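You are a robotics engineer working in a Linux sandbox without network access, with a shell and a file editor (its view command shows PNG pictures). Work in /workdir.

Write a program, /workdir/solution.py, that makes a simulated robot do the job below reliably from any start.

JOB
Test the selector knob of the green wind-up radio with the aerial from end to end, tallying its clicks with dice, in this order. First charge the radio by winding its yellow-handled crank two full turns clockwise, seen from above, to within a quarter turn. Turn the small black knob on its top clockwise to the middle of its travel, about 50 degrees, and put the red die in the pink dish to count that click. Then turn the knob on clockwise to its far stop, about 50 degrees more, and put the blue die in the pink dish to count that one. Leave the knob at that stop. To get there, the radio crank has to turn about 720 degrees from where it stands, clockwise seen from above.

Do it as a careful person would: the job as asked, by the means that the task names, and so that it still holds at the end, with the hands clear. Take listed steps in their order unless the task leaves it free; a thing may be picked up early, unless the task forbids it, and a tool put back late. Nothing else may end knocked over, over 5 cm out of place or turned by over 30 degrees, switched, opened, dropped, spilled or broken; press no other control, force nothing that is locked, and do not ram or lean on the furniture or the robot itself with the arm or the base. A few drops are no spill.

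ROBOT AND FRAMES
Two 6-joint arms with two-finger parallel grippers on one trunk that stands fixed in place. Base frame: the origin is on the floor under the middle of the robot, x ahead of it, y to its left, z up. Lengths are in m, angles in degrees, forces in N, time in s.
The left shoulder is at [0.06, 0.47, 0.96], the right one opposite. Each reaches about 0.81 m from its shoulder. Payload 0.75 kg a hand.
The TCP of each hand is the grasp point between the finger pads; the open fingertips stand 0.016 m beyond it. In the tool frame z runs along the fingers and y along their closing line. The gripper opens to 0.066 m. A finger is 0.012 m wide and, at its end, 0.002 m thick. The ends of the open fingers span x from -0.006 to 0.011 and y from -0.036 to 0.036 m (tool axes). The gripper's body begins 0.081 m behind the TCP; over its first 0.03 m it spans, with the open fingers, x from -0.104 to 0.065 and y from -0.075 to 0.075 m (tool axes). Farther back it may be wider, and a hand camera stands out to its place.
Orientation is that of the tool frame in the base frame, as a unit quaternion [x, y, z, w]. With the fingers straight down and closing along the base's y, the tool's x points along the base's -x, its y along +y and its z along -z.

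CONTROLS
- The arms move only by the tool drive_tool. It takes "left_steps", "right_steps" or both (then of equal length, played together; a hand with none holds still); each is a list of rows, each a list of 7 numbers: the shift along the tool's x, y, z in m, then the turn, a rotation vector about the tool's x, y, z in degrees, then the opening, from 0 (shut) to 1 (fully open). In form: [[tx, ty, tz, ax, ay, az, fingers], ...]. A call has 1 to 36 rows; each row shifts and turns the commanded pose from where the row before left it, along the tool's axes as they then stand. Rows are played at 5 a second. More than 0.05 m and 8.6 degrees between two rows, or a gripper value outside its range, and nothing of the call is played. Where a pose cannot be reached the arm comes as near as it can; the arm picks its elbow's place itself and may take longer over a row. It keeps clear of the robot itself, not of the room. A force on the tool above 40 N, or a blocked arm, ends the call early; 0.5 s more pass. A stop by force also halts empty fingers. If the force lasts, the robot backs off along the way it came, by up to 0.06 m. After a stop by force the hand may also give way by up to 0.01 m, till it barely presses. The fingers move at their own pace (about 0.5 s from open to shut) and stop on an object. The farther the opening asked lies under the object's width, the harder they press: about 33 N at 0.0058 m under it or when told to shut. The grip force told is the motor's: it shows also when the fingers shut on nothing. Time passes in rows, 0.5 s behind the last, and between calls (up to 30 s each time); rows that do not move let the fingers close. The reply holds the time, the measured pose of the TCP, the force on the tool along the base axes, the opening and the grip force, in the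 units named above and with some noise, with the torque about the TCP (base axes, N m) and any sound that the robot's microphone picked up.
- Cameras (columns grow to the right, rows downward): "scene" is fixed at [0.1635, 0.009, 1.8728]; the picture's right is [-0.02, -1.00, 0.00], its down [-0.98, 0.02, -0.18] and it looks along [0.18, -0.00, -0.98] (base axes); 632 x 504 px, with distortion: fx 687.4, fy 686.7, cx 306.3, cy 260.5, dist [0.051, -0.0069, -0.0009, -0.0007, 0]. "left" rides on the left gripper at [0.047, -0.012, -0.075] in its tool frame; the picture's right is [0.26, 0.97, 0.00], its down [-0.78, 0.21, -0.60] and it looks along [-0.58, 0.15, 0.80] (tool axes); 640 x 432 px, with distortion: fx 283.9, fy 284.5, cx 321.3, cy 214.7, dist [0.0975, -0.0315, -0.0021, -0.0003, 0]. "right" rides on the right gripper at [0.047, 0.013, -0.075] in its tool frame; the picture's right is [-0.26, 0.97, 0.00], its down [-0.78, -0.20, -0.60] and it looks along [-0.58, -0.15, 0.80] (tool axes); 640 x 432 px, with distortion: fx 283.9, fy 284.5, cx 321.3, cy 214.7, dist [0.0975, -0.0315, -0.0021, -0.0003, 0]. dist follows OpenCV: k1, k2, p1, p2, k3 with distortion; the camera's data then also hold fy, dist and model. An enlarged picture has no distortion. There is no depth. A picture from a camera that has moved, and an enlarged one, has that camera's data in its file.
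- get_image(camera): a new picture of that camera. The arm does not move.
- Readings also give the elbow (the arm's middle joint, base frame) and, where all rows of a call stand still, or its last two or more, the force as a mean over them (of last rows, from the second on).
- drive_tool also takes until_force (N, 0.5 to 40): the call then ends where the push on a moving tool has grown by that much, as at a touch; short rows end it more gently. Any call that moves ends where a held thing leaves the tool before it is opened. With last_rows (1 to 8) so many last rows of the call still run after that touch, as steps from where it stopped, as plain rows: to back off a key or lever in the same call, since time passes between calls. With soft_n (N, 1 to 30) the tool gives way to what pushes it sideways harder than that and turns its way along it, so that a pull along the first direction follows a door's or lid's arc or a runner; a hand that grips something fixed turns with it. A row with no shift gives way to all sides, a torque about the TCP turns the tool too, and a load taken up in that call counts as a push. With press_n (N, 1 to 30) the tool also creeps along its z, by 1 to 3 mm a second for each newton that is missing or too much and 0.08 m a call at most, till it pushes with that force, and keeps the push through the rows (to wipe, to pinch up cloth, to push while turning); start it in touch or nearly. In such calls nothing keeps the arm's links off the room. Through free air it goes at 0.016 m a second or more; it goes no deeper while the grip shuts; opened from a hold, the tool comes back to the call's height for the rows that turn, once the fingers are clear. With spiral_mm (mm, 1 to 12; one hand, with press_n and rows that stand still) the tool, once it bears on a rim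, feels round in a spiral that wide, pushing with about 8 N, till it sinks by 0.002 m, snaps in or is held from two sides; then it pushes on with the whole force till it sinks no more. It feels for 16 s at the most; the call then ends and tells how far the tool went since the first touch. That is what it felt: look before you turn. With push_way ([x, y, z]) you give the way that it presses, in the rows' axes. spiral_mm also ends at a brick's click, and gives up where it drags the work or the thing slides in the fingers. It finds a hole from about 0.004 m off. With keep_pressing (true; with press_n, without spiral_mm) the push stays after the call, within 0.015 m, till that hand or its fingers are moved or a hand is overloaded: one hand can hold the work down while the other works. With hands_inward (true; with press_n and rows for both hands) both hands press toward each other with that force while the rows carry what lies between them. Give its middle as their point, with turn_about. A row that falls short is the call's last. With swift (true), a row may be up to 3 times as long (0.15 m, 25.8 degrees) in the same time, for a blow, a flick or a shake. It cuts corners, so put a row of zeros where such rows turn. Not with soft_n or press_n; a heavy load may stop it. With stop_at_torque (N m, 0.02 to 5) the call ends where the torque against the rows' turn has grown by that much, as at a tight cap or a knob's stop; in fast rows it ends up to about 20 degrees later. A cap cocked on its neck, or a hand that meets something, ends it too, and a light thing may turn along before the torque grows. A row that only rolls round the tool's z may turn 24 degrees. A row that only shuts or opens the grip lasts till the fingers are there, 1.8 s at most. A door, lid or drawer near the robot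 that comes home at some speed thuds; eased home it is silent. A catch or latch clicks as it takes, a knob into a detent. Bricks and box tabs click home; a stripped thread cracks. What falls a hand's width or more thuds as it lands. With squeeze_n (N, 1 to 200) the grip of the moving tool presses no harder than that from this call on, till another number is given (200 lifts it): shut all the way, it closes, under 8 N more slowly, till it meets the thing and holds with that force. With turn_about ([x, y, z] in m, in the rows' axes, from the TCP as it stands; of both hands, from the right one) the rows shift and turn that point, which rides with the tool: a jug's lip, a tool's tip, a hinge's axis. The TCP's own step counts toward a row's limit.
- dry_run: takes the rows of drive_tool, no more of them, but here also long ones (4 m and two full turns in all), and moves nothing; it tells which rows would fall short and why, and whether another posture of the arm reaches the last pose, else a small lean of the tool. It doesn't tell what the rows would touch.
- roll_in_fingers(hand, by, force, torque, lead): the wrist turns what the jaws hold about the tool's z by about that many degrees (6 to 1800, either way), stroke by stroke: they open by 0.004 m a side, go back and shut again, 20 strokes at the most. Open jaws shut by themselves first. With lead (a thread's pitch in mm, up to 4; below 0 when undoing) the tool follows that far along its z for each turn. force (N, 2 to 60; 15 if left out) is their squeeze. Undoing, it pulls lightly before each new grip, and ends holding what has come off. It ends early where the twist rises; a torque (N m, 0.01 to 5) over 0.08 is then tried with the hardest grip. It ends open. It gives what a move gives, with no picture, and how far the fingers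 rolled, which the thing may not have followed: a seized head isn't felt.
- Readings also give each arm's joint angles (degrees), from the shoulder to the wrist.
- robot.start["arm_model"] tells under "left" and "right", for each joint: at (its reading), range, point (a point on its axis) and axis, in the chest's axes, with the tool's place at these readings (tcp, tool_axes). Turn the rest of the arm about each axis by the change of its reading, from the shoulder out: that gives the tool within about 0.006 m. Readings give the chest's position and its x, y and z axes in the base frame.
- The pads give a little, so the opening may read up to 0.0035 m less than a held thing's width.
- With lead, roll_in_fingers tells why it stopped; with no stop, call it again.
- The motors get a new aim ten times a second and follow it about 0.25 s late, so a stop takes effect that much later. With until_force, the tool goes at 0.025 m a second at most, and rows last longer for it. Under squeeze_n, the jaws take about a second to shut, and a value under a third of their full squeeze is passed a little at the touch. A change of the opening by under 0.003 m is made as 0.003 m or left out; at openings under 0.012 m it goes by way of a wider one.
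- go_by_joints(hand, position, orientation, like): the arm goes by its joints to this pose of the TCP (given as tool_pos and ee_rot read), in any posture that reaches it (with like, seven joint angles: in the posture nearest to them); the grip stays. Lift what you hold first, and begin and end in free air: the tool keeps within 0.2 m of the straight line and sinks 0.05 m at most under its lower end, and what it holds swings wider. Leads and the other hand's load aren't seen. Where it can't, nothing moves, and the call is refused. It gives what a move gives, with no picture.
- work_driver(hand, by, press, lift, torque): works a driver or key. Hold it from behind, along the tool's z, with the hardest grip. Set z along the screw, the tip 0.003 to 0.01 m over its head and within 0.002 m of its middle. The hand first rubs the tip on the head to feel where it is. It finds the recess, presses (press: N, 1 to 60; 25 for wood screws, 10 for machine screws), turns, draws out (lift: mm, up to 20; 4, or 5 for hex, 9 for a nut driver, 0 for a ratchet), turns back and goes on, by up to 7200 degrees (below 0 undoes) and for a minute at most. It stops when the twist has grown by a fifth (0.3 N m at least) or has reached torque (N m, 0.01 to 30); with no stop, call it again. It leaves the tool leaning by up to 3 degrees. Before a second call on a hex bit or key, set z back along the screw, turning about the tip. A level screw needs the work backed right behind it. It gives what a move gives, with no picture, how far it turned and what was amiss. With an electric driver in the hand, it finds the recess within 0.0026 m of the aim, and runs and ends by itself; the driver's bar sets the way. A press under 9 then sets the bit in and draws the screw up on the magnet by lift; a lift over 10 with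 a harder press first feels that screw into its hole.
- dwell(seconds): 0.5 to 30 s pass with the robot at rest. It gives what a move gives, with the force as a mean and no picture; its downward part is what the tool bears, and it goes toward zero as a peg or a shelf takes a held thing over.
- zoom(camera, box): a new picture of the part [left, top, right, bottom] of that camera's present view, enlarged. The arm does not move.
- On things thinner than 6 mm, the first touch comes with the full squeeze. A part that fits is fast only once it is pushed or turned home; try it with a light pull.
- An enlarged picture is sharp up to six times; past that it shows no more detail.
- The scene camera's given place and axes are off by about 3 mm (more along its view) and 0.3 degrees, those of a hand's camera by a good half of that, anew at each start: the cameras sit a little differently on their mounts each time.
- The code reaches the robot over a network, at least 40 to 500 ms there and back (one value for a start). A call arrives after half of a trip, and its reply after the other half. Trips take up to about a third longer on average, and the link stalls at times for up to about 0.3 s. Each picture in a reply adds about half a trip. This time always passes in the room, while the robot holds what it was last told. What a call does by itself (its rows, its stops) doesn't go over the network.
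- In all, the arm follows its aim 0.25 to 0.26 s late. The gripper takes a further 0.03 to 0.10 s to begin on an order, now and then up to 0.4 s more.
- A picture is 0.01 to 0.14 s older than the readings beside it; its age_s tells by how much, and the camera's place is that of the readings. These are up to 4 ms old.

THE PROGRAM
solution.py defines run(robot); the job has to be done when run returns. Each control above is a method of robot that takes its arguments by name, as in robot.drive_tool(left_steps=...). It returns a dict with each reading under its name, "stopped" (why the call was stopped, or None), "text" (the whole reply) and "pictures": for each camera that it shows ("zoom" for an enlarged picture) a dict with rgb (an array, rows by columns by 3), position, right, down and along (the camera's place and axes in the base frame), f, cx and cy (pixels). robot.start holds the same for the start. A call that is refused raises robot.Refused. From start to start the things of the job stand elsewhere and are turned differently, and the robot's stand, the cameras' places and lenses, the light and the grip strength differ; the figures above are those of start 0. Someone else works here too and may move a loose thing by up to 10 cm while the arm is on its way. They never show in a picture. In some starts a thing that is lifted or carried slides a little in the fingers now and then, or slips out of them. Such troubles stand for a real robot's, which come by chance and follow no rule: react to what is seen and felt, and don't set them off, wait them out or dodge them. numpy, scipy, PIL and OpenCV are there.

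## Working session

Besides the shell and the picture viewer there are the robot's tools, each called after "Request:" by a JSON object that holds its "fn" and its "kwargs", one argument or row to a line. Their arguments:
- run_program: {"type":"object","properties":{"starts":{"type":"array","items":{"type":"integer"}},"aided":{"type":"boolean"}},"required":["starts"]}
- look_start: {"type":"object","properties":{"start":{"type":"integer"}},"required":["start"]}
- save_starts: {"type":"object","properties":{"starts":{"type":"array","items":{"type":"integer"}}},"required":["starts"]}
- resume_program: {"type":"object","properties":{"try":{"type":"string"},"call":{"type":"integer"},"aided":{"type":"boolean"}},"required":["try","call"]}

Start 0 reads:
time_s: 0.0
left_tool_pos: [0.3615, 0.2109, 1.021]
left_ee_rot: [0.0, 1.0, 0.005, -0.004]
left_contact_force: [-0.2, -0.3, 0.1]
left_ft_torque: [-0.04, -0.02, -0.03]
left_gripper_width: 0.066
left_finger_force: 0.1
left_joint angles: [40.7, 8.2, 0.0, 87.1, -0.1, 85.5, 40.7]
left_elbow: [0.1372, 0.4042, 1.2479]
right_tool_pos: [0.3343, -0.7122, 1.0771]
right_ee_rot: [0.0, 1.0, 0.012, -0.013]
right_contact_force: [0.1, -0.4, 0.2]
right_ft_torque: [0.04, 0.07, -0.02]
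right_gripper_width: 0.066
right_finger_force: 0.1
right_joint angles: [-41.5, 2.7, 0.0, 83.5, 0.0, 95.8, -41.5]
right_elbow: [0.1149, -0.519, 1.2568]
chest position: [0.0001, -0.0001, 0.9598]
chest axes: [[1.0, 0.0, 0.0], [0.0, 1.0, 0.0], [0.0, 0.0, 1.0]]
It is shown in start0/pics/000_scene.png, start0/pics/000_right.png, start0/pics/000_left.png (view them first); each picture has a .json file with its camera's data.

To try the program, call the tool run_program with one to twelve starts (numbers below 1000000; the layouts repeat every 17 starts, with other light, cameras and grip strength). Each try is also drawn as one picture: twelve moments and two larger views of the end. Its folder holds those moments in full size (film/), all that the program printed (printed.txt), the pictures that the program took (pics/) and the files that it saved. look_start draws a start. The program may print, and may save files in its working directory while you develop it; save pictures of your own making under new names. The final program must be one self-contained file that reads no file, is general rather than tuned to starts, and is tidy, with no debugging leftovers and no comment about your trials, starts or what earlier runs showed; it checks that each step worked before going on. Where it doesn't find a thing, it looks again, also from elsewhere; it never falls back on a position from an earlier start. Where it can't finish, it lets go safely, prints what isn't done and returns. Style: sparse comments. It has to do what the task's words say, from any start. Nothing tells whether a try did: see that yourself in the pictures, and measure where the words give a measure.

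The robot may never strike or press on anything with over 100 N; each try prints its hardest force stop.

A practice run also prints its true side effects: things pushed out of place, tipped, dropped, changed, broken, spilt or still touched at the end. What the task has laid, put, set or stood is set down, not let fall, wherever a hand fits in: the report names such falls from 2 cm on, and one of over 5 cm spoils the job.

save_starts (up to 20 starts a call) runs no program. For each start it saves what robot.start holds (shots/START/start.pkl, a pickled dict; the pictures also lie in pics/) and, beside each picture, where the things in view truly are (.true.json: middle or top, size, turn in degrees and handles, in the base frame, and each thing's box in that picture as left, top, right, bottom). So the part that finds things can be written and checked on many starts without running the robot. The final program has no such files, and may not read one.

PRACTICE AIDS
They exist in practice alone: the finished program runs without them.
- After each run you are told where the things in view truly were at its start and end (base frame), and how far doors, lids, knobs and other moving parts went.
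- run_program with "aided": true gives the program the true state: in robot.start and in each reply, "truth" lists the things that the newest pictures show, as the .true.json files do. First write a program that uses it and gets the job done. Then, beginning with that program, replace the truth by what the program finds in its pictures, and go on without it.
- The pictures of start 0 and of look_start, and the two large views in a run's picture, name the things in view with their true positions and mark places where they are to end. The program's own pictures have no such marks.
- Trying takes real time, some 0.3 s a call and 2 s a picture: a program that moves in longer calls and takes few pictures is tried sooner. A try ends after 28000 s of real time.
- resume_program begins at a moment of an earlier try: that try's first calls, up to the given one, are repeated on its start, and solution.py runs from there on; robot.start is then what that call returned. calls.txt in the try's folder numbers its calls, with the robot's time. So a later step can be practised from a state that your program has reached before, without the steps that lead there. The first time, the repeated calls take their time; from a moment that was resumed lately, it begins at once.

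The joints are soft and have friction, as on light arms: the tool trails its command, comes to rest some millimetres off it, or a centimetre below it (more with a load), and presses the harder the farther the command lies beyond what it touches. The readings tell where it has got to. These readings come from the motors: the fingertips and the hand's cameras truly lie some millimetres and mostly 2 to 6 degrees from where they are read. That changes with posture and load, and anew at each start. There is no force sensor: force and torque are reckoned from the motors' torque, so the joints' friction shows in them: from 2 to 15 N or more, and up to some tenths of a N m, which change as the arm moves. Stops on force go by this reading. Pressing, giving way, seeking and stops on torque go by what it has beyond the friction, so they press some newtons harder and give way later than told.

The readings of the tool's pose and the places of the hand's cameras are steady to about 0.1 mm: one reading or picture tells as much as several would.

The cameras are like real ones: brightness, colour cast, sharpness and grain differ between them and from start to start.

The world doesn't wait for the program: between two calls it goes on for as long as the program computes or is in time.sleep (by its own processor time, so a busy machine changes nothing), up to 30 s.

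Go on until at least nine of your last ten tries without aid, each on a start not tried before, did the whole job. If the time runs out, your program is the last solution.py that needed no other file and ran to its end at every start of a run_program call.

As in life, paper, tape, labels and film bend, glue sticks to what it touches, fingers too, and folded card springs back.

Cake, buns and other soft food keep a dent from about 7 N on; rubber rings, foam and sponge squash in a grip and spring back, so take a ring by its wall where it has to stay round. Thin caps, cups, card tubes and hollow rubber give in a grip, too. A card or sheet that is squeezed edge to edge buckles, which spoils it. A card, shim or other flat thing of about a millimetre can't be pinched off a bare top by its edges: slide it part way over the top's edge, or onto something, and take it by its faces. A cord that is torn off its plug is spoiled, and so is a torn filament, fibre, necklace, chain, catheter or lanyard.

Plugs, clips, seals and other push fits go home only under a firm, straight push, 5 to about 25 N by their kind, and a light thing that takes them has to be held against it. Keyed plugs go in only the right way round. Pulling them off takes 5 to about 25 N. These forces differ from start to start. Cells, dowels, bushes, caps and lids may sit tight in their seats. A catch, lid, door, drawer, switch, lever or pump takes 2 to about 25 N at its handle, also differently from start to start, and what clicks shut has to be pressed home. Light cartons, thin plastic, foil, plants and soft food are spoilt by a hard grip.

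```bash
cd /workdir; ls -laR . | head -50; cat start0/pics/*.json; nproc; python3 -V; pip list 2>/dev/null
```

```text
.:
total 16
drwxr-xr-x  4 agent agent 4096 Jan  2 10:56 .
drwxr-xr-x 22 root  root  4096 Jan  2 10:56 ..
drwxr-xr-x  2 agent agent 4096 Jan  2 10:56 pics
drwxr-xr-x  3 agent agent 4096 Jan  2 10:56 start0

./pics:
total 8
drwxr-xr-x 2 agent agent 4096 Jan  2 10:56 .
drwxr-xr-x 4 agent agent 4096 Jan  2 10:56 ..

./start0:
total 12
drwxr-xr-x 3 agent agent 4096 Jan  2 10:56 .
drwxr-xr-x 4 agent agent 4096 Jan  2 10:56 ..
drwxr-xr-x 2 agent agent 4096 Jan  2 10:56 pics

./start0/pics:
total 1256
drwxr-xr-x 2 agent agent   4096 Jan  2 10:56 .
drwxr-xr-x 3 agent agent   4096 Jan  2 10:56 ..
-rw-r--r-- 1 agent agent    277 Jan  1  1970 000_left.json
-rw-r--r-- 1 agent agent 411902 Jan  1  1970 000_left.png
-rw-r--r-- 1 agent agent    278 Jan  1  1970 000_right.json
-rw-r--r-- 1 agent agent 381039 Jan  1  1970 000_right.png
-rw-r--r-- 1 agent agent    276 Jan  1  1970 000_scene.json
-rw-r--r-- 1 agent agent 465326 Jan  1  1970 000_scene.png
{"position": [0.3153, 0.1981, 1.0972], "right": [-0.2576, 0.9661, 0.0128], "down": [0.7807, 0.2003, 0.592], "along": [0.5694, 0.1624, -0.8058], "f": 283.9, "cx": 321.3, "cy": 214.7, "fy": 284.5, "dist": [0.0975, -0.0315, -0.0021, -0.0003, 0], "model": "radial", "age_s": 0.128}{"position": [0.29, -0.7013, 1.1539], "right": [0.2549, 0.9668, 0.0165], "down": [0.7912, -0.2185, 0.5712], "along": [0.5559, -0.1326, -0.8207], "f": 283.9, "cx": 321.3, "cy": 214.7, "fy": 284.5, "dist": [0.0975, -0.0315, -0.0021, -0.0003, 0], "model": "radial", "age_s": 0.126}{"position": [0.1635, 0.009, 1.8728], "right": [-0.0174, -0.9998, 0.0], "down": [-0.9839, 0.0172, -0.1781], "along": [0.1781, -0.0031, -0.984], "f": 687.4, "cx": 306.3, "cy": 260.5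, "fy": 686.7, "dist": [0.051, -0.0069, -0.0009, -0.0007, 0], "model": "radial", "age_s": 0.138}2
Python 3.13.15
```

View /workdir/start0/pics/000_scene.png

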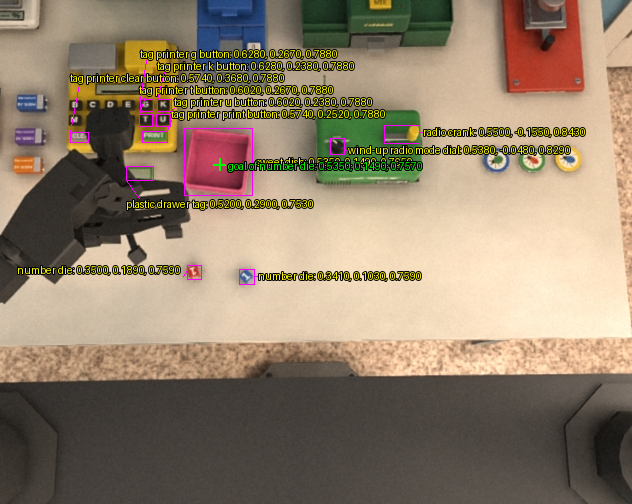

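View /workdir/start0/pics/000_right.png

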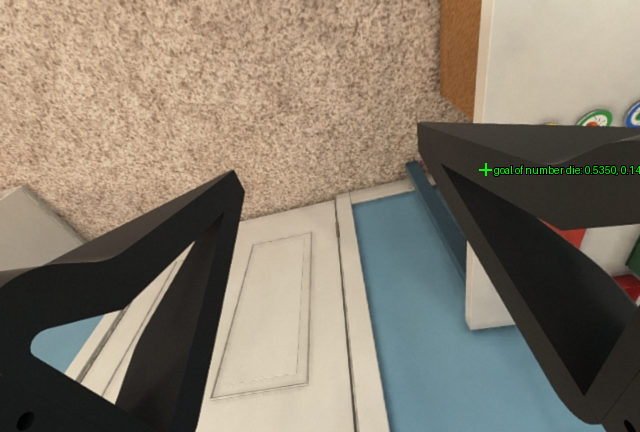

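View /workdir/start0/pics/000_left.png

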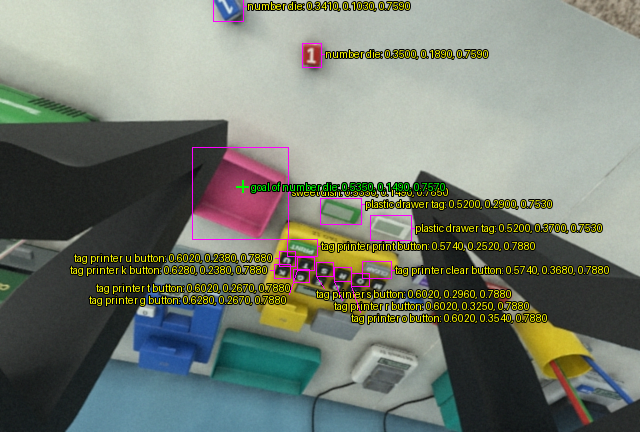

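Request:
{"fn": "save_starts", "kwargs": {
  "starts": [0,1,2,3,4,5,6,7,8,9,10,11,12,13,14,15,16]
}}

```text
shots/0: start.pkl, pics/000_scene.true.json, pics/000_right.true.json, pics/000_left.true.json
shots/1: start.pkl, pics/000_scene.true.json, pics/000_right.true.json, pics/000_left.true.json
shots/2: start.pkl, pics/000_scene.true.json, pics/000_right.true.json, pics/000_left.true.json
shots/3: start.pkl, pics/000_scene.true.json, pics/000_right.true.json, pics/000_left.true.json
shots/4: start.pkl, pics/000_scene.true.json, pics/000_right.true.json, pics/000_left.true.json
shots/5: start.pkl, pics/000_scene.true.json, pics/000_right.true.json, pics/000_left.true.json
shots/6: start.pkl, pics/000_scene.true.json, pics/000_right.true.json, pics/000_left.true.json
shots/7: start.pkl, pics/000_scene.true.json, pics/000_right.true.json, pics/000_left.true.json
shots/8: start.pkl, pics/000_scene.true.json, pics/000_right.true.json, pics/000_left.true.json
shots/9: start.pkl, pics/000_scene.true.json, pics/000_right.true.json, pics/000_left.true.json
shots/10: start.pkl, pics/000_scene.true.json, pics/000_right.true.json, pics/000_left.true.json
shots/11: start.pkl, pics/000_scene.true.json, pics/000_right.true.json, pics/000_left.true.json
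shots/12: start.pkl, pics/000_scene.true.json, pics/000_right.true.json, pics/000_left.true.json
shots/13: start.pkl, pics/000_scene.true.json, pics/000_right.true.json, pics/000_left.true.json
shots/14: start.pkl, pics/000_scene.true.json, pics/000_right.true.json, pics/000_left.true.json
shots/15: start.pkl, pics/000_scene.true.json, pics/000_right.true.json, pics/000_left.true.json
shots/16: start.pkl, pics/000_scene.true.json, pics/000_right.true.json, pics/000_left.true.json
```

```bash
cd /workdir; ls -la shots/0 shots/0/pics; cat shots/0/pics/000_scene.true.json; python3 -c "
import pickle
d=pickle.load(open('shots/0/start.pkl','rb'))
for k,v in d.items():
    if k=='pictures':
        for c,p in v.items(): print(c,{a:(b if a!='rgb' else b.shape) for a,b in p.items()})
    else: print(k,':',v)
"
```

```text
shots/0:
total 2572
drwxr-xr-x  3 agent agent    4096 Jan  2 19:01 .
drwxr-xr-x 19 agent agent    4096 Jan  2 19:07 ..
drwxr-xr-x  2 agent agent    4096 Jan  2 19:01 pics
-rw-r--r--  1 agent agent 2619494 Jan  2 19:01 start.pkl

shots/0/pics:
total 1268
drwxr-xr-x 2 agent agent   4096 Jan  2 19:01 .
drwxr-xr-x 3 agent agent   4096 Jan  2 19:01 ..
-rw-r--r-- 1 agent agent    277 Jan  1  1970 000_left.json
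-rw-r--r-- 1 agent agent 411135 Jan  1  1970 000_left.png
-rw-r--r-- 1 agent agent   3274 Jan  1  1970 000_left.true.json
-rw-r--r-- 1 agent agent    278 Jan  1  1970 000_right.json
-rw-r--r-- 1 agent agent 382666 Jan  1  1970 000_right.png
-rw-r--r-- 1 agent agent   2872 Jan  1  1970 000_right.true.json
-rw-r--r-- 1 agent agent    276 Jan  1  1970 000_scene.json
-rw-r--r-- 1 agent agent 464512 Jan  1  1970 000_scene.png
-rw-r--r-- 1 agent agent   3216 Jan  1  1970 000_scene.true.json
{"time_s": 0.0, "things": [{"name": "radio crank", "centre": [0.55, -0.155, 0.843], "handles": [[0.55, -0.165, 0.853]], "moves": "turns", "axis": [0.0, 0.0, -1.0], "pivot": [0.55, -0.13, 0.82], "now": 0.0, "shut_open": [0.0, 360.0], "box": [384, 125, 419, 143]}, {"name": "wind-up radio mode dial", "centre": [0.538, -0.048, 0.829], "handles": [[0.538, -0.048, 0.834]], "moves": "turns", "axis": [0.0, 0.0, -1.0], "pivot": [0.538, -0.048, 0.82], "now": 0.0, "shut_open": [0.0, 100.0], "box": [330, 138, 344, 154]}, {"name": "number die", "centre": [0.35, 0.189, 0.759], "size": [0.018, 0.018, 0.018], "yaw": 106.0, "tilt": 0, "foot_top_z": [0.75, 0.768], "box": [187, 265, 201, 279]}, {"name": "sweet dish", "centre": [0.535, 0.149, 0.765], "size": [0.1, 0.1, 0.03], "yaw": 172.0, "tilt": 0, "foot_top_z": [0.75, 0.78], "box": [184, 128, 252, 195]}, {"name": "number die", "centre": [0.341, 0.103, 0.759], "size": [0.018, 0.018, 0.018], "yaw": -44.0, "tilt": 0, "foot_top_z": [0.75, 0.768], "box": [239, 269, 254, 284]}, {"name": "tag printer print button", "centre": [0.574, 0.252, 0.788], "handles": [[0.574, 0.252, 0.792]], "moves": "slides", "axis": [0.0, 0.0, -1.0], "now": -0.0, "shut_open": [0.0, 0.003], "box": [142, 131, 167, 142]}, {"name": "plastic drawer tag", "centre": [0.52, 0.29, 0.753], "size":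 [0.056, 0.026, 0.006], "yaw": -90.0, "tilt": 0, "foot_top_z": [0.75, 0.756], "box": [126, 166, 153, 180]}, {"name": "tag printer u button", "centre": [0.602, 0.238, 0.788], "handles": [[0.602, 0.238, 0.792]], "moves": "slides", "axis": [0.0, 0.0, -1.0], "now": -0.0, "shut_open": [0.0, 0.003], "box": [156, 114, 170, 126]}, {"name": "tag printer t button", "centre": [0.602, 0.267, 0.788], "handles": [[0.602, 0.267, 0.792]], "moves": "slides", "axis": [0.0, 0.0, -1.0], "now": -0.0, "shut_open": [0.0, 0.003], "box": [139, 114, 152, 126]}, {"name": "tag printer s button", "centre": [0.602, 0.296, 0.788], "handles": [[0.602, 0.296, 0.792]], "moves": "slides", "axis": [0.0, 0.0, -1.0], "now": -0.0, "shut_open": [0.0, 0.003]}, {"name": "plastic drawer tag", "centre": [0.52, 0.37, 0.753], "size": [0.056, 0.026, 0.006], "yaw": -90.0, "tilt": 0, "foot_top_z": [0.75, 0.756]}, {"name": "tag printer clear button", "centre": [0.574, 0.368, 0.788], "handles": [[0.574, 0.368, 0.792]], "moves": "slides", "axis": [0.0, 0.0, -1.0], "now": -0.0, "shut_open": [0.0, 0.003], "box": [70, 132, 88, 142]}, {"name": "tag printer r button", "centre": [0.602, 0.325, 0.788], "handles": [[0.602, 0.325, 0.792]], "moves": "slides", "axis": [0.0, 0.0, -1.0], "now": -0.0, "shut_open": [0.0, 0.003]}, {"name": "tag printer k button", "centre": [0.628, 0.238, 0.788], "handles": [[0.628, 0.238, 0.792]], "moves": "slides", "axis": [0.0, 0.0, -1.0], "now": -0.0, "shut_open": [0.0, 0.003], "box": [157, 99, 171, 111]}, {"name": "tag printer g button", "centre": [0.628, 0.267, 0.788], "handles": [[0.628, 0.267, 0.792]], "moves": "slides", "axis": [0.0, 0.0, -1.0], "now": -0.0, "shut_open": [0.0, 0.003], "box": [140, 99, 153, 111]}, {"name": "tag printer o button", "centre": [0.602, 0.354, 0.788], "handles": [[0.602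, 0.354, 0.792]], "moves": "slides", "axis": [0.0, 0.0, -1.0], "now": -0.0, "shut_open": [0.0, 0.003]}]}stopped : None
text : time_s: 0.0
left_tool_pos: [0.3615, 0.2109, 1.021]
left_ee_rot: [0.0, 1.0, 0.005, -0.004]
left_contact_force: [-0.2, -0.3, 0.1]
left_ft_torque: [-0.04, -0.02, -0.03]
left_gripper_width: 0.066
left_finger_force: 0.1
left_joint angles: [40.7, 8.2, 0.0, 87.1, -0.1, 85.5, 40.7]
left_elbow: [0.1372, 0.4042, 1.2479]
right_tool_pos: [0.3343, -0.7122, 1.0771]
right_ee_rot: [0.0, 1.0, 0.012, -0.013]
right_contact_force: [0.1, -0.4, 0.2]
right_ft_torque: [0.04, 0.07, -0.02]
right_gripper_width: 0.066
right_finger_force: 0.1
right_joint angles: [-41.5, 2.7, 0.0, 83.5, 0.0, 95.8, -41.5]
right_elbow: [0.1149, -0.519, 1.2568]
chest position: [0.0001, -0.0001, 0.9598]
chest axes: [[1.0, 0.0, 0.0], [0.0, 1.0, 0.0], [0.0, 0.0, 1.0]]
time_s : 0.0
left_tool_pos : [0.3615, 0.2109, 1.021]
left_ee_rot : [0.0, 1.0, 0.005, -0.004]
left_contact_force : [-0.2, -0.3, 0.1]
left_ft_torque : [-0.04, -0.02, -0.03]
left_gripper_width : 0.066
left_finger_force : 0.1
left_joint angles : [40.7, 8.2, 0.0, 87.1, -0.1, 85.5, 40.7]
left_elbow : [0.1372, 0.4042, 1.2479]
right_tool_pos : [0.3343, -0.7122, 1.0771]
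right_ee_rot : [0.0, 1.0, 0.012, -0.013]
right_contact_force : [0.1, -0.4, 0.2]
right_ft_torque : [0.04, 0.07, -0.02]
right_gripper_width : 0.066
right_finger_force : 0.1
right_joint angles : [-41.5, 2.7, 0.0, 83.5, 0.0, 95.8, -41.5]
right_elbow : [0.1149, -0.519, 1.2568]
chest position : [0.0001, -0.0001, 0.9598]
chest axes : [[1.0, 0.0, 0.0], [0.0, 1.0, 0.0], [0.0, 0.0, 1.0]]
scene {'position': array([0.1635, 0.009 , 1.8728]), 'right': array([-0.0174, -0.9998,  0.    ]), 'down': array([-0.9839,  0.0172, -0.1781]), 'along': array([ 0.1781, -0.0031, -0.984 ]), 'f': 687.4, 'cx': 306.3, 'cy': 260.5, 'fy': 686.7, 'dist': array([ 0.051 , -0.0069, -0.0009, -0.0007,  0.    ]), 'model': 'radial', 'age_s': 0.138, 'rgb': (504, 632, 3)}
right {'position': array([ 0.29  , -0.7013,  1.1539]), 'right': array([0.2549, 0.9668, 0.0165]), 'down': array([ 0.7912, -0.2185,  0.5712]), 'along': array([ 0.5559, -0.1326, -0.8207]), 'f': 283.9, 'cx': 321.3, 'cy': 214.7, 'fy': 284.5, 'dist': array([ 0.0975, -0.0315, -0.0021, -0.0003,  0.    ]), 'model': 'radial', 'age_s': 0.126, 'rgb': (432, 640, 3)}
left {'position': array([0.3153, 0.1981, 1.0972]), 'right': array([-0.2576,  0.9661,  0.0128]), 'down': array([0.7807, 0.2003, 0.592 ]), 'along': array([ 0.5694,  0.1624, -0.8058]), 'f': 283.9, 'cx': 321.3, 'cy': 214.7, 'fy': 284.5, 'dist': array([ 0.0975, -0.0315, -0.0021, -0.0003,  0.    ]), 'model': 'radial', 'age_s': 0.128, 'rgb': (432, 640, 3)}
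arm_model : {'left': {'at': [40.7, 8.2, 0.0, 87.08, -0.08, 85.55, 40.66], 'range': [[-175.0, 175.0], [-104.0, 70.0], [0.0, 0.0], [2.0, 178.0], [-175.0, 175.0], [-105.0, 126.0], [-175.0, 175.0]], 'point': [[0.06, 0.47, -0.048], [0.06, 0.47, 0.0], [0.06, 0.47, 0.0], [0.1371, 0.4037, 0.2884], [0.2881, 0.2738, 0.27], [0.3636, 0.2089, 0.2608], [0.3625, 0.21, 0.1561]], 'axis': [[0.0, 0.0, -1.0], [0.6521, 0.7581, 0.0], [0.0, 0.0, 0.0], [0.6521, 0.7581, 0.0], [-0.7549, 0.6494, 0.092], [0.6522, 0.758, 0.0014], [0.0101, -0.0105, 0.9999]], 'slides': [False, False, False, False, False, False, False], 'tcp': [0.3616, 0.2109, 0.0611], 'tool_axes': [[-1.0, 0.0001, 0.0093], [0.0002, 0.9999, 0.0105], [-0.0093, 0.0105, -0.9999]]}, 'right': {'at': [-41.46, 2.68, 0.0, 83.53, 0.01, 95.84, -41.5], 'range': [[-175.0, 175.0], [-104.0, 70.0], [0.0, 0.0], [2.0, 178.0], [-175.0, 175.0], [-105.0, 126.0], [-175.0, 175.0]], 'point': [[0.06, -0.47, -0.0481], [0.06, -0.47, 0.0], [0.06, -0.47, 0.0], [0.1151, -0.5187, 0.2969], [0.2646, -0.6508, 0.3101], [0.3394, -0.7169, 0.3167], [0.3366, -0.7144, 0.212]], 'axis': [[0.0, 0.0, 1.0], [0.6621, 0.7494, 0.0], [0.0, 0.0, 0.0], [0.6621, 0.7494, 0.0], [0.7478, -0.6607, 0.0661], [0.6621, 0.7494, 0.0002], [-0.0267, 0.0239, -0.9994]], 'slides': [False, False, False, False, False, False, False], 'tcp': [0.3342, -0.7121, 0.1171], 'tool_axes': [[-0.9997, -0.0002, 0.0259], [0.0005, 0.9997, 0.0239], [-0.0259, 0.0239, -0.9994]]}}
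```

```bash
cd /workdir; mkdir -p dev; cat > dev/mont.py <<'E'
import pickle,json,numpy as np,cv2
ims=[]
for s in range(17):
    d=pickle.load(open(f'shots/{s}/start.pkl','rb'))
    im=d['pictures']['scene']['rgb'][:,:,::-1].copy()
    im=cv2.resize(im,(632,504))
    cv2.putText(im,str(s),(10,490),0,1,(0,255,255),2)
    ims.append(im)
    t=json.load(open(f'shots/{s}/pics/000_scene.true.json'))
    p=d['pictures']['scene']
    print(s,p['position'],p['along'],p['f'],p['rgb'].shape,d['left_tool_pos'],d['right_tool_pos'],d['chest position'])
    for th in t['things']:
        if any(k in th['name'] for k in('radio','die','dish')):
            print('   ',th['name'],th['centre'],th.get('pivot'),th.get('handles'),th.get('size'),th.get('yaw'),th.get('now'),th.get('shut_open'),th.get('box'))
ims.append(ims[0]*0)
for k in range(3):
    m=np.vstack([np.hstack(ims[k*6+r*3:k*6+r*3+3]) for r in range(2)])
    cv2.imwrite(f'dev/m{k}.png',m)
E
python3 dev/mont.py
```

```text
0 [0.1635 0.009  1.8728] [ 0.1781 -0.0031 -0.984 ] 687.4 (504, 632, 3) [0.3615, 0.2109, 1.021] [0.3343, -0.7122, 1.0771] [0.0001, -0.0001, 0.9598]
    radio crank [0.55, -0.155, 0.843] [0.55, -0.13, 0.82] [[0.55, -0.165, 0.853]] None None 0.0 [0.0, 360.0] [384, 125, 419, 143]
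    wind-up radio mode dial [0.538, -0.048, 0.829] [0.538, -0.048, 0.82] [[0.538, -0.048, 0.834]] None None 0.0 [0.0, 100.0] [330, 138, 344, 154]
    number die [0.35, 0.189, 0.759] None None [0.018, 0.018, 0.018] 106.0 None None [187, 265, 201, 279]
    sweet dish [0.535, 0.149, 0.765] None None [0.1, 0.1, 0.03] 172.0 None None [184, 128, 252, 195]
    number die [0.341, 0.103, 0.759] None None [0.018, 0.018, 0.018] -44.0 None None [239, 269, 254, 284]
1 [ 0.6068 -0.0522  1.6914] [-0.3885  0.1158 -0.9141] 612.9 (504, 632, 3) [0.3376, 0.2476, 1.0746] [0.3998, -0.1216, 0.9645] [0.0001, 0.0001, 0.96]
    radio crank [0.5, -0.105, 0.843] [0.5, -0.08, 0.82] [[0.5, -0.115, 0.853]] None None 0.0 [0.0, 360.0] [234, 449, 275, 469]
    wind-up radio mode dial [0.488, 0.002, 0.829] [0.488, 0.002, 0.82] [[0.488, 0.002, 0.834]] None None 0.0 [0.0, 100.0] [316, 421, 333, 437]
    number die [0.274, 0.188, 0.759] None None [0.018, 0.018, 0.018] 80.0 None None [385, 266, 399, 281]
    sweet dish [0.543, 0.182, 0.765] None None [0.1, 0.1, 0.03] -2.0 None None [409, 393, 499, 481]
    number die [0.381, 0.248, 0.759] None None [0.018, 0.018, 0.018] -178.0 None None [443, 315, 459, 331]
    wind-up radio [0.5, -0.05, 0.85] None None [0.17, 0.11, 0.2] -90.0 None None [225, 397, 363, 513]
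2 [0.9042 0.554  1.0788] [-0.6592 -0.7012 -0.2717] 631.6 (504, 632, 3) [0.2697, 0.1081, 1.0606] [0.3159, -0.7302, 1.0673] [0.0001, 0.0001, 0.9601]
    radio crank [0.55, -0.155, 0.843] [0.55, -0.13, 0.82] [[0.55, -0.165, 0.853]] None None 0.0 [0.0, 360.0] [108, 254, 137, 296]
    wind-up radio mode dial [0.538, -0.048, 0.829] [0.538, -0.048, 0.82] [[0.538, -0.048, 0.834]] None None 0.0 [0.0, 100.0] [167, 290, 186, 312]
    number die [0.426, 0.041, 0.759] None None [0.018, 0.018, 0.018] -17.0 None None [289, 343, 308, 363]
    sweet dish [0.576, 0.103, 0.765] None None [0.1, 0.1, 0.03] 131.0 None None [166, 372, 285, 452]
    number die [0.315, 0.103, 0.759] None None [0.018, 0.018, 0.018] -88.0 None None [386, 332, 405, 352]
    wind-up radio [0.55, -0.1, 0.85] None None [0.17, 0.11, 0.2] -90.0 None None [73, 210, 225, 376]
3 [ 0.3848 -0.332   1.9175] [-0.0808  0.3484 -0.9339] 687.4 (504, 632, 3) [0.3151, 0.1621, 1.034] [0.3456, -0.6918, 0.9593] [0.0, 0.0001, 0.96]
    radio crank [0.5, -0.105, 0.843] [0.5, -0.08, 0.82] [[0.5, -0.115, 0.853]] None None 0.0 [0.0, 360.0] [402, 372, 415, 405]
    wind-up radio mode dial [0.488, 0.002, 0.829] [0.488, 0.002, 0.82] [[0.488, 0.002, 0.834]] None None 0.0 [0.0, 100.0] [404, 321, 419, 335]
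    number die [0.283, 0.188, 0.759] None None [0.018, 0.018, 0.018] -139.0 None None [308, 211, 320, 226]
    sweet dish [0.491, 0.173, 0.765] None None [0.1, 0.1, 0.03] -172.0 None None [395, 218, 455, 279]
    number die [0.366, 0.085, 0.759] None None [0.018, 0.018, 0.018] -19.0 None None [340, 272, 353, 287]
    wind-up radio [0.5, -0.05, 0.85] None None [0.17, 0.11, 0.2] -90.0 None None [366, 298, 470, 426]
4 [ 0.62   -0.0905  1.8546] [-0.3354  0.0979 -0.937 ] 687.4 (504, 632, 3) [0.3409, 0.097, 0.9886] [0.3155, -0.7297, 1.0575] [0.0001, 0.0, 0.96]
    radio crank [0.5, -0.155, 0.843] [0.5, -0.13, 0.82] [[0.5, -0.165, 0.853]] None None 0.0 [0.0, 360.0] [223, 430, 260, 448]
    wind-up radio mode dial [0.488, -0.048, 0.829] [0.488, -0.048, 0.82] [[0.488, -0.048, 0.834]] None None 0.0 [0.0, 100.0] [299, 404, 314, 420]
    number die [0.337, 0.103, 0.759] None None [0.018, 0.018, 0.018] -39.0 None None [361, 294, 375, 310]
    sweet dish [0.49, 0.107, 0.765] None None [0.1, 0.1, 0.03] 126.0 None None [358, 346, 445, 435]
    number die [0.292, 0.059, 0.759] None None [0.018, 0.018, 0.018] 18.0 None None [328, 277, 342, 293]
    wind-up radio [0.5, -0.1, 0.85] None None [0.17, 0.11, 0.2] -90.0 None None [212, 382, 339, 487]
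5 [ 0.5245 -0.0206  1.6589] [-0.229  -0.0072 -0.9734] 668.1 (504, 632, 3) [0.2767, 0.0863, 1.0681] [0.311, -0.1681, 1.0515] [0.0001, -0.0001, 0.96]
    radio crank [0.55, -0.155, 0.843] [0.55, -0.13, 0.82] [[0.55, -0.165, 0.853]] None None 0.0 [0.0, 360.0] [171, 424, 219, 439]
    wind-up radio mode dial [0.538, -0.048, 0.829] [0.538, -0.048, 0.82] [[0.538, -0.048, 0.834]] None None 0.0 [0.0, 100.0] [274, 415, 292, 434]
    number die [0.393, 0.134, 0.759] None None [0.018, 0.018, 0.018] -31.0 None None [415, 308, 434, 327]
    sweet dish [0.509, 0.064, 0.765] None None [0.1, 0.1, 0.03] 71.0 None None [324, 354, 421, 455]
    number die [0.425, -0.06, 0.759] None None [0.018, 0.018, 0.018] -79.0 None None [272, 328, 287, 344]
    wind-up radio [0.55, -0.1, 0.85] None None [0.17, 0.11, 0.2] -90.0 None None [167, 384, 311, 493]
6 [0.6684 0.682  1.237 ] [-0.4294 -0.7759 -0.4621] 585.7 (504, 632, 3) [0.3213, 0.1499, 1.0513] [0.3417, -0.7008, 1.0366] [0.0001, 0.0001, 0.9602]
    radio crank [0.55, -0.155, 0.843] [0.55, -0.13, 0.82] [[0.55, -0.165, 0.853]] None None 0.0 [0.0, 360.0] [96, 231, 116, 270]
    wind-up radio mode dial [0.538, -0.048, 0.829] [0.538, -0.048, 0.82] [[0.538, -0.048, 0.834]] None None 0.0 [0.0, 100.0] [125, 275, 143, 295]
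    number die [0.418, 0.292, 0.759] None None [0.018, 0.018, 0.018] 89.0 None None [323, 440, 345, 467]
    sweet dish [0.579, 0.1, 0.765] None None [0.1, 0.1, 0.03] -156.0 None None [76, 351, 195, 443]
    number die [0.341, 0.155, 0.759] None None [0.018, 0.018, 0.018] 93.0 None None [321, 353, 339, 374]
7 [-0.0173 -0.0492  1.657 ] [ 0.3629  0.0629 -0.9297] 560.9 (504, 632, 3) [0.391, 0.1477, 0.9655] [0.3814, -0.1711, 0.9955] [0.0001, -0.0002, 0.96]
    radio crank [0.5, -0.155, 0.843] [0.5, -0.13, 0.82] [[0.5, -0.165, 0.853]] None None 0.0 [0.0, 360.0] [399, 159, 434, 175]
    wind-up radio mode dial [0.488, -0.048, 0.829] [0.488, -0.048, 0.82] [[0.488, -0.048, 0.834]] None None 0.0 [0.0, 100.0] [348, 161, 361, 177]
    number die [0.398, 0.168, 0.759] None None [0.018, 0.018, 0.018] -137.0 None None [217, 207, 231, 223]
    sweet dish [0.434, 0.069, 0.765] None None [0.1, 0.1, 0.03] -123.0 None None [244, 167, 321, 241]
    number die [0.243, 0.03, 0.759] None None [0.018, 0.018, 0.018] 95.0 None None [279, 304, 291, 317]
    wind-up radio [0.5, -0.1, 0.85] None None [0.17, 0.11, 0.2] -90.0 None None [330, 89, 436, 220]
8 [0.1969 0.5461 1.4415] [ 0.239  -0.7748 -0.5853] 564.2 (504, 632, 3) [0.2691, 0.1081, 1.0731] [0.321, -0.7252, 1.0746] [0.0, 0.0, 0.9599]
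    radio crank [0.5, -0.155, 0.843] [0.5, -0.13, 0.82] [[0.5, -0.165, 0.853]] None None 0.0 [0.0, 360.0] [250, 267, 267, 305]
    wind-up radio mode dial [0.488, -0.048, 0.829] [0.488, -0.048, 0.82] [[0.488, -0.048, 0.834]] None None 0.0 [0.0, 100.0] [235, 323, 250, 340]
    number die [0.433, 0.117, 0.759] None None [0.018, 0.018, 0.018] 94.0 None None [228, 445, 245, 465]
    sweet dish [0.536, 0.113, 0.765] None None [0.1, 0.1, 0.03] -19.0 None None [121, 389, 220, 479]
    number die [0.434, 0.08, 0.759] None None [0.018, 0.018, 0.018] 86.0 None None [238, 423, 255, 443]
    wind-up radio [0.5, -0.1, 0.85] None None [0.17, 0.11, 0.2] -90.0 None None [190, 271, 297, 382]
9 [ 0.0755 -0.1451  1.6151] [ 0.3094  0.1546 -0.9383] 637.7 (504, 632, 3) [0.3515, 0.0444, 1.0069] [0.403, -0.2651, 0.9955] [-0.0, -0.0001, 0.9602]
    radio crank [0.5, -0.205, 0.843] [0.5, -0.18, 0.82] [[0.5, -0.215, 0.853]] None None 0.0 [0.0, 360.0] [463, 205, 507, 227]
    wind-up radio mode dial [0.488, -0.098, 0.829] [0.488, -0.098, 0.82] [[0.488, -0.098, 0.834]] None None 0.0 [0.0, 100.0] [401, 185, 418, 205]
    number die [0.41, 0.139, 0.759] None None [0.018, 0.018, 0.018] -46.0 None None [229, 186, 244, 204]
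    sweet dish [0.399, 0.031, 0.765] None None [0.1, 0.1, 0.03] -162.0 None None [258, 190, 336, 268]
    number die [0.396, -0.129, 0.759] None None [0.018, 0.018, 0.018] -2.0 None None [389, 270, 405, 288]
    wind-up radio [0.5, -0.15, 0.85] None None [0.17, 0.11, 0.2] -90.0 None None [371, 101, 515, 279]
10 [ 0.5506 -0.4119  1.8645] [-0.235   0.3666 -0.9002] 687.4 (504, 632, 3) [0.2762, 0.0878, 1.075] [0.3211, -0.7246, 1.0683] [0.0002, -0.0001, 0.9599]
    radio crank [0.5, -0.155, 0.843] [0.5, -0.13, 0.82] [[0.5, -0.165, 0.853]] None None 0.0 [0.0, 360.0] [362, 392, 385, 424]
    wind-up radio mode dial [0.488, -0.048, 0.829] [0.488, -0.048, 0.82] [[0.488, -0.048, 0.834]] None None 0.0 [0.0, 100.0] [390, 346, 406, 360]
    number die [0.405, 0.255, 0.759] None None [0.018, 0.018, 0.018] -13.0 None None [428, 202, 443, 218]
    sweet dish [0.462, 0.082, 0.765] None None [0.1, 0.1, 0.03] -174.0 None None [380, 259, 456, 333]
    number die [0.349, -0.023, 0.759] None None [0.018, 0.018, 0.018] 110.0 None None [324, 304, 337, 318]
    wind-up radio [0.5, -0.1, 0.85] None None [0.17, 0.11, 0.2] -90.0 None None [328, 329, 457, 458]
11 [ 0.1448 -0.1452  1.7017] [ 0.1183  0.1763 -0.9772] 632.0 (504, 632, 3) [0.3348, 0.1155, 1.0475] [0.3489, -0.2308, 1.0179] [-0.0001, -0.0, 0.9597]
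    radio crank [0.5, -0.205, 0.843] [0.5, -0.18, 0.82] [[0.5, -0.215, 0.853]] None None 0.0 [0.0, 360.0] [528, 269, 566, 302]
    wind-up radio mode dial [0.488, -0.098, 0.829] [0.488, -0.098, 0.82] [[0.488, -0.098, 0.834]] None None 0.0 [0.0, 100.0] [482, 224, 498, 242]
    number die [0.299, 0.178, 0.759] None None [0.018, 0.018, 0.018] 166.0 None None [269, 160, 284, 176]
    sweet dish [0.452, 0.075, 0.765] None None [0.1, 0.1, 0.03] -20.0 None None [356, 128, 434, 205]
    number die [0.245, -0.008, 0.759] None None [0.018, 0.018, 0.018] 24.0 None None [306, 275, 322, 292]
    wind-up radio [0.5, -0.15, 0.85] None None [0.17, 0.11, 0.2] -90.0 None None [444, 166, 581, 333]
12 [0.4477 0.2093 1.6534] [-0.0942 -0.3164 -0.9439] 555.9 (504, 632, 3) [0.2763, 0.088, 1.0737] [0.3244, -0.1422, 1.0521] [0.0, -0.0001, 0.96]
    radio crank [0.5, -0.155, 0.843] [0.5, -0.13, 0.82] [[0.5, -0.165, 0.853]] None None 0.0 [0.0, 360.0] [198, 215, 217, 253]
    wind-up radio mode dial [0.488, -0.048, 0.829] [0.488, -0.048, 0.82] [[0.488, -0.048, 0.834]] None None 0.0 [0.0, 100.0] [226, 285, 241, 302]
    number die [0.359, 0.178, 0.759] None None [0.018, 0.018, 0.018] -130.0 None None [349, 412, 364, 427]
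    sweet dish [0.451, 0.14, 0.765] None None [0.1, 0.1, 0.03] 82.0 None None [255, 374, 328, 451]
    number die [0.407, 0.046, 0.759] None None [0.018, 0.018, 0.018] 179.0 None None [295, 339, 309, 353]
    wind-up radio [0.5, -0.1, 0.85] None None [0.17, 0.11, 0.2] -90.0 None None [175, 215, 269, 335]
13 [ 0.5303 -0.2616  1.6647] [-0.2648  0.2985 -0.9169] 672.2 (504, 632, 3) [0.344, 0.0814, 1.0122] [0.3427, -0.2393, 1.0389] [0.0001, -0.0, 0.96]
    radio crank [0.5, -0.155, 0.843] [0.5, -0.13, 0.82] [[0.5, -0.165, 0.853]] None None 0.0 [0.0, 360.0] [331, 439, 365, 478]
    wind-up radio mode dial [0.488, -0.048, 0.829] [0.488, -0.048, 0.82] [[0.488, -0.048, 0.834]] None None 0.0 [0.0, 100.0] [382, 382, 402, 400]
    number die [0.325, 0.044, 0.759] None None [0.018, 0.018, 0.018] -129.0 None None [331, 270, 345, 288]
    sweet dish [0.49, 0.068, 0.765] None None [0.1, 0.1, 0.03] -142.0 None None [403, 300, 480, 379]
    number die [0.384, -0.046, 0.759] None None [0.018, 0.018, 0.018] 138.0 None None [321, 342, 335, 358]
    wind-up radio [0.5, -0.1, 0.85] None None [0.17, 0.11, 0.2] -90.0 None None [293, 357, 467, 520]
14 [0.4214 0.1471 1.6859] [-0.1397 -0.2343 -0.9621] 549.2 (504, 632, 3) [0.2735, 0.097, 1.0844] [0.3008, -0.1875, 1.0915] [-0.0001, 0.0001, 0.96]
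    radio crank [0.5, -0.205, 0.843] [0.5, -0.18, 0.82] [[0.5, -0.215, 0.853]] None None 0.0 [0.0, 360.0] [136, 233, 161, 267]
    wind-up radio mode dial [0.488, -0.098, 0.829] [0.488, -0.098, 0.82] [[0.488, -0.098, 0.834]] None None 0.0 [0.0, 100.0] [180, 294, 195, 309]
    number die [0.434, 0.171, 0.759] None None [0.018, 0.018, 0.018] -119.0 None None [297, 430, 309, 442]
    sweet dish [0.524, 0.049, 0.765] None None [0.1, 0.1, 0.03] 146.0 None None [181, 364, 251, 432]
    number die [0.414, 0.11, 0.759] None None [0.018, 0.018, 0.018] 37.0 None None [287, 388, 301, 403]
    wind-up radio [0.5, -0.15, 0.85] None None [0.17, 0.11, 0.2] -90.0 None None [117, 225, 226, 347]
15 [ 0.605  -0.1307  1.6431] [-0.3379  0.2018 -0.9193] 629.7 (504, 632, 3) [0.3333, 0.1203, 0.9968] [0.3251, -0.1398, 1.0071] [-0.0, 0.0, 0.9599]
    radio crank [0.5, -0.155, 0.843] [0.5, -0.13, 0.82] [[0.5, -0.165, 0.853]] None None 0.0 [0.0, 360.0] [233, 447, 275, 477]
    wind-up radio mode dial [0.488, -0.048, 0.829] [0.488, -0.048, 0.82] [[0.488, -0.048, 0.834]] None None 0.0 [0.0, 100.0] [310, 403, 329, 421]
    number die [0.391, 0.125, 0.759] None None [0.018, 0.018, 0.018] 15.0 None None [377, 292, 394, 311]
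    sweet dish [0.511, 0.1, 0.765] None None [0.1, 0.1, 0.03] 94.0 None None [370, 330, 470, 429]
    number die [0.336, 0.057, 0.759] None None [0.018, 0.018, 0.018] 44.0 None None [319, 284, 333, 302]
    wind-up radio [0.5, -0.1, 0.85] None None [0.17, 0.11, 0.2] -90.0 None None [212, 376, 373, 523]
16 [0.3377 0.044  1.7116] [-0.0726 -0.1178 -0.9904] 613.3 (504, 632, 3) [0.3277, 0.1351, 1.0601] [0.3711, -0.1936, 1.0136] [-0.0001, -0.0002, 0.9601]
    radio crank [0.5, -0.155, 0.843] [0.5, -0.13, 0.82] [[0.5, -0.165, 0.853]] None None 0.0 [0.0, 360.0] [121, 275, 151, 310]
    wind-up radio mode dial [0.488, -0.048, 0.829] [0.488, -0.048, 0.82] [[0.488, -0.048, 0.834]] None None 0.0 [0.0, 100.0] [174, 340, 190, 357]
    number die [0.329, 0.069, 0.759] None None [0.018, 0.018, 0.018] 8.0 None None [311, 352, 325, 365]
    sweet dish [0.421, 0.151, 0.765] None None [0.1, 0.1, 0.03] -178.0 None None [250, 394, 323, 469]
    number die [0.241, 0.036, 0.759] None None [0.018, 0.018, 0.018] -173.0 None None [348, 303, 364, 319]
    wind-up radio [0.5, -0.1, 0.85] None None [0.17, 0.11, 0.2] -90.0 None None [100, 257, 225, 395]
```

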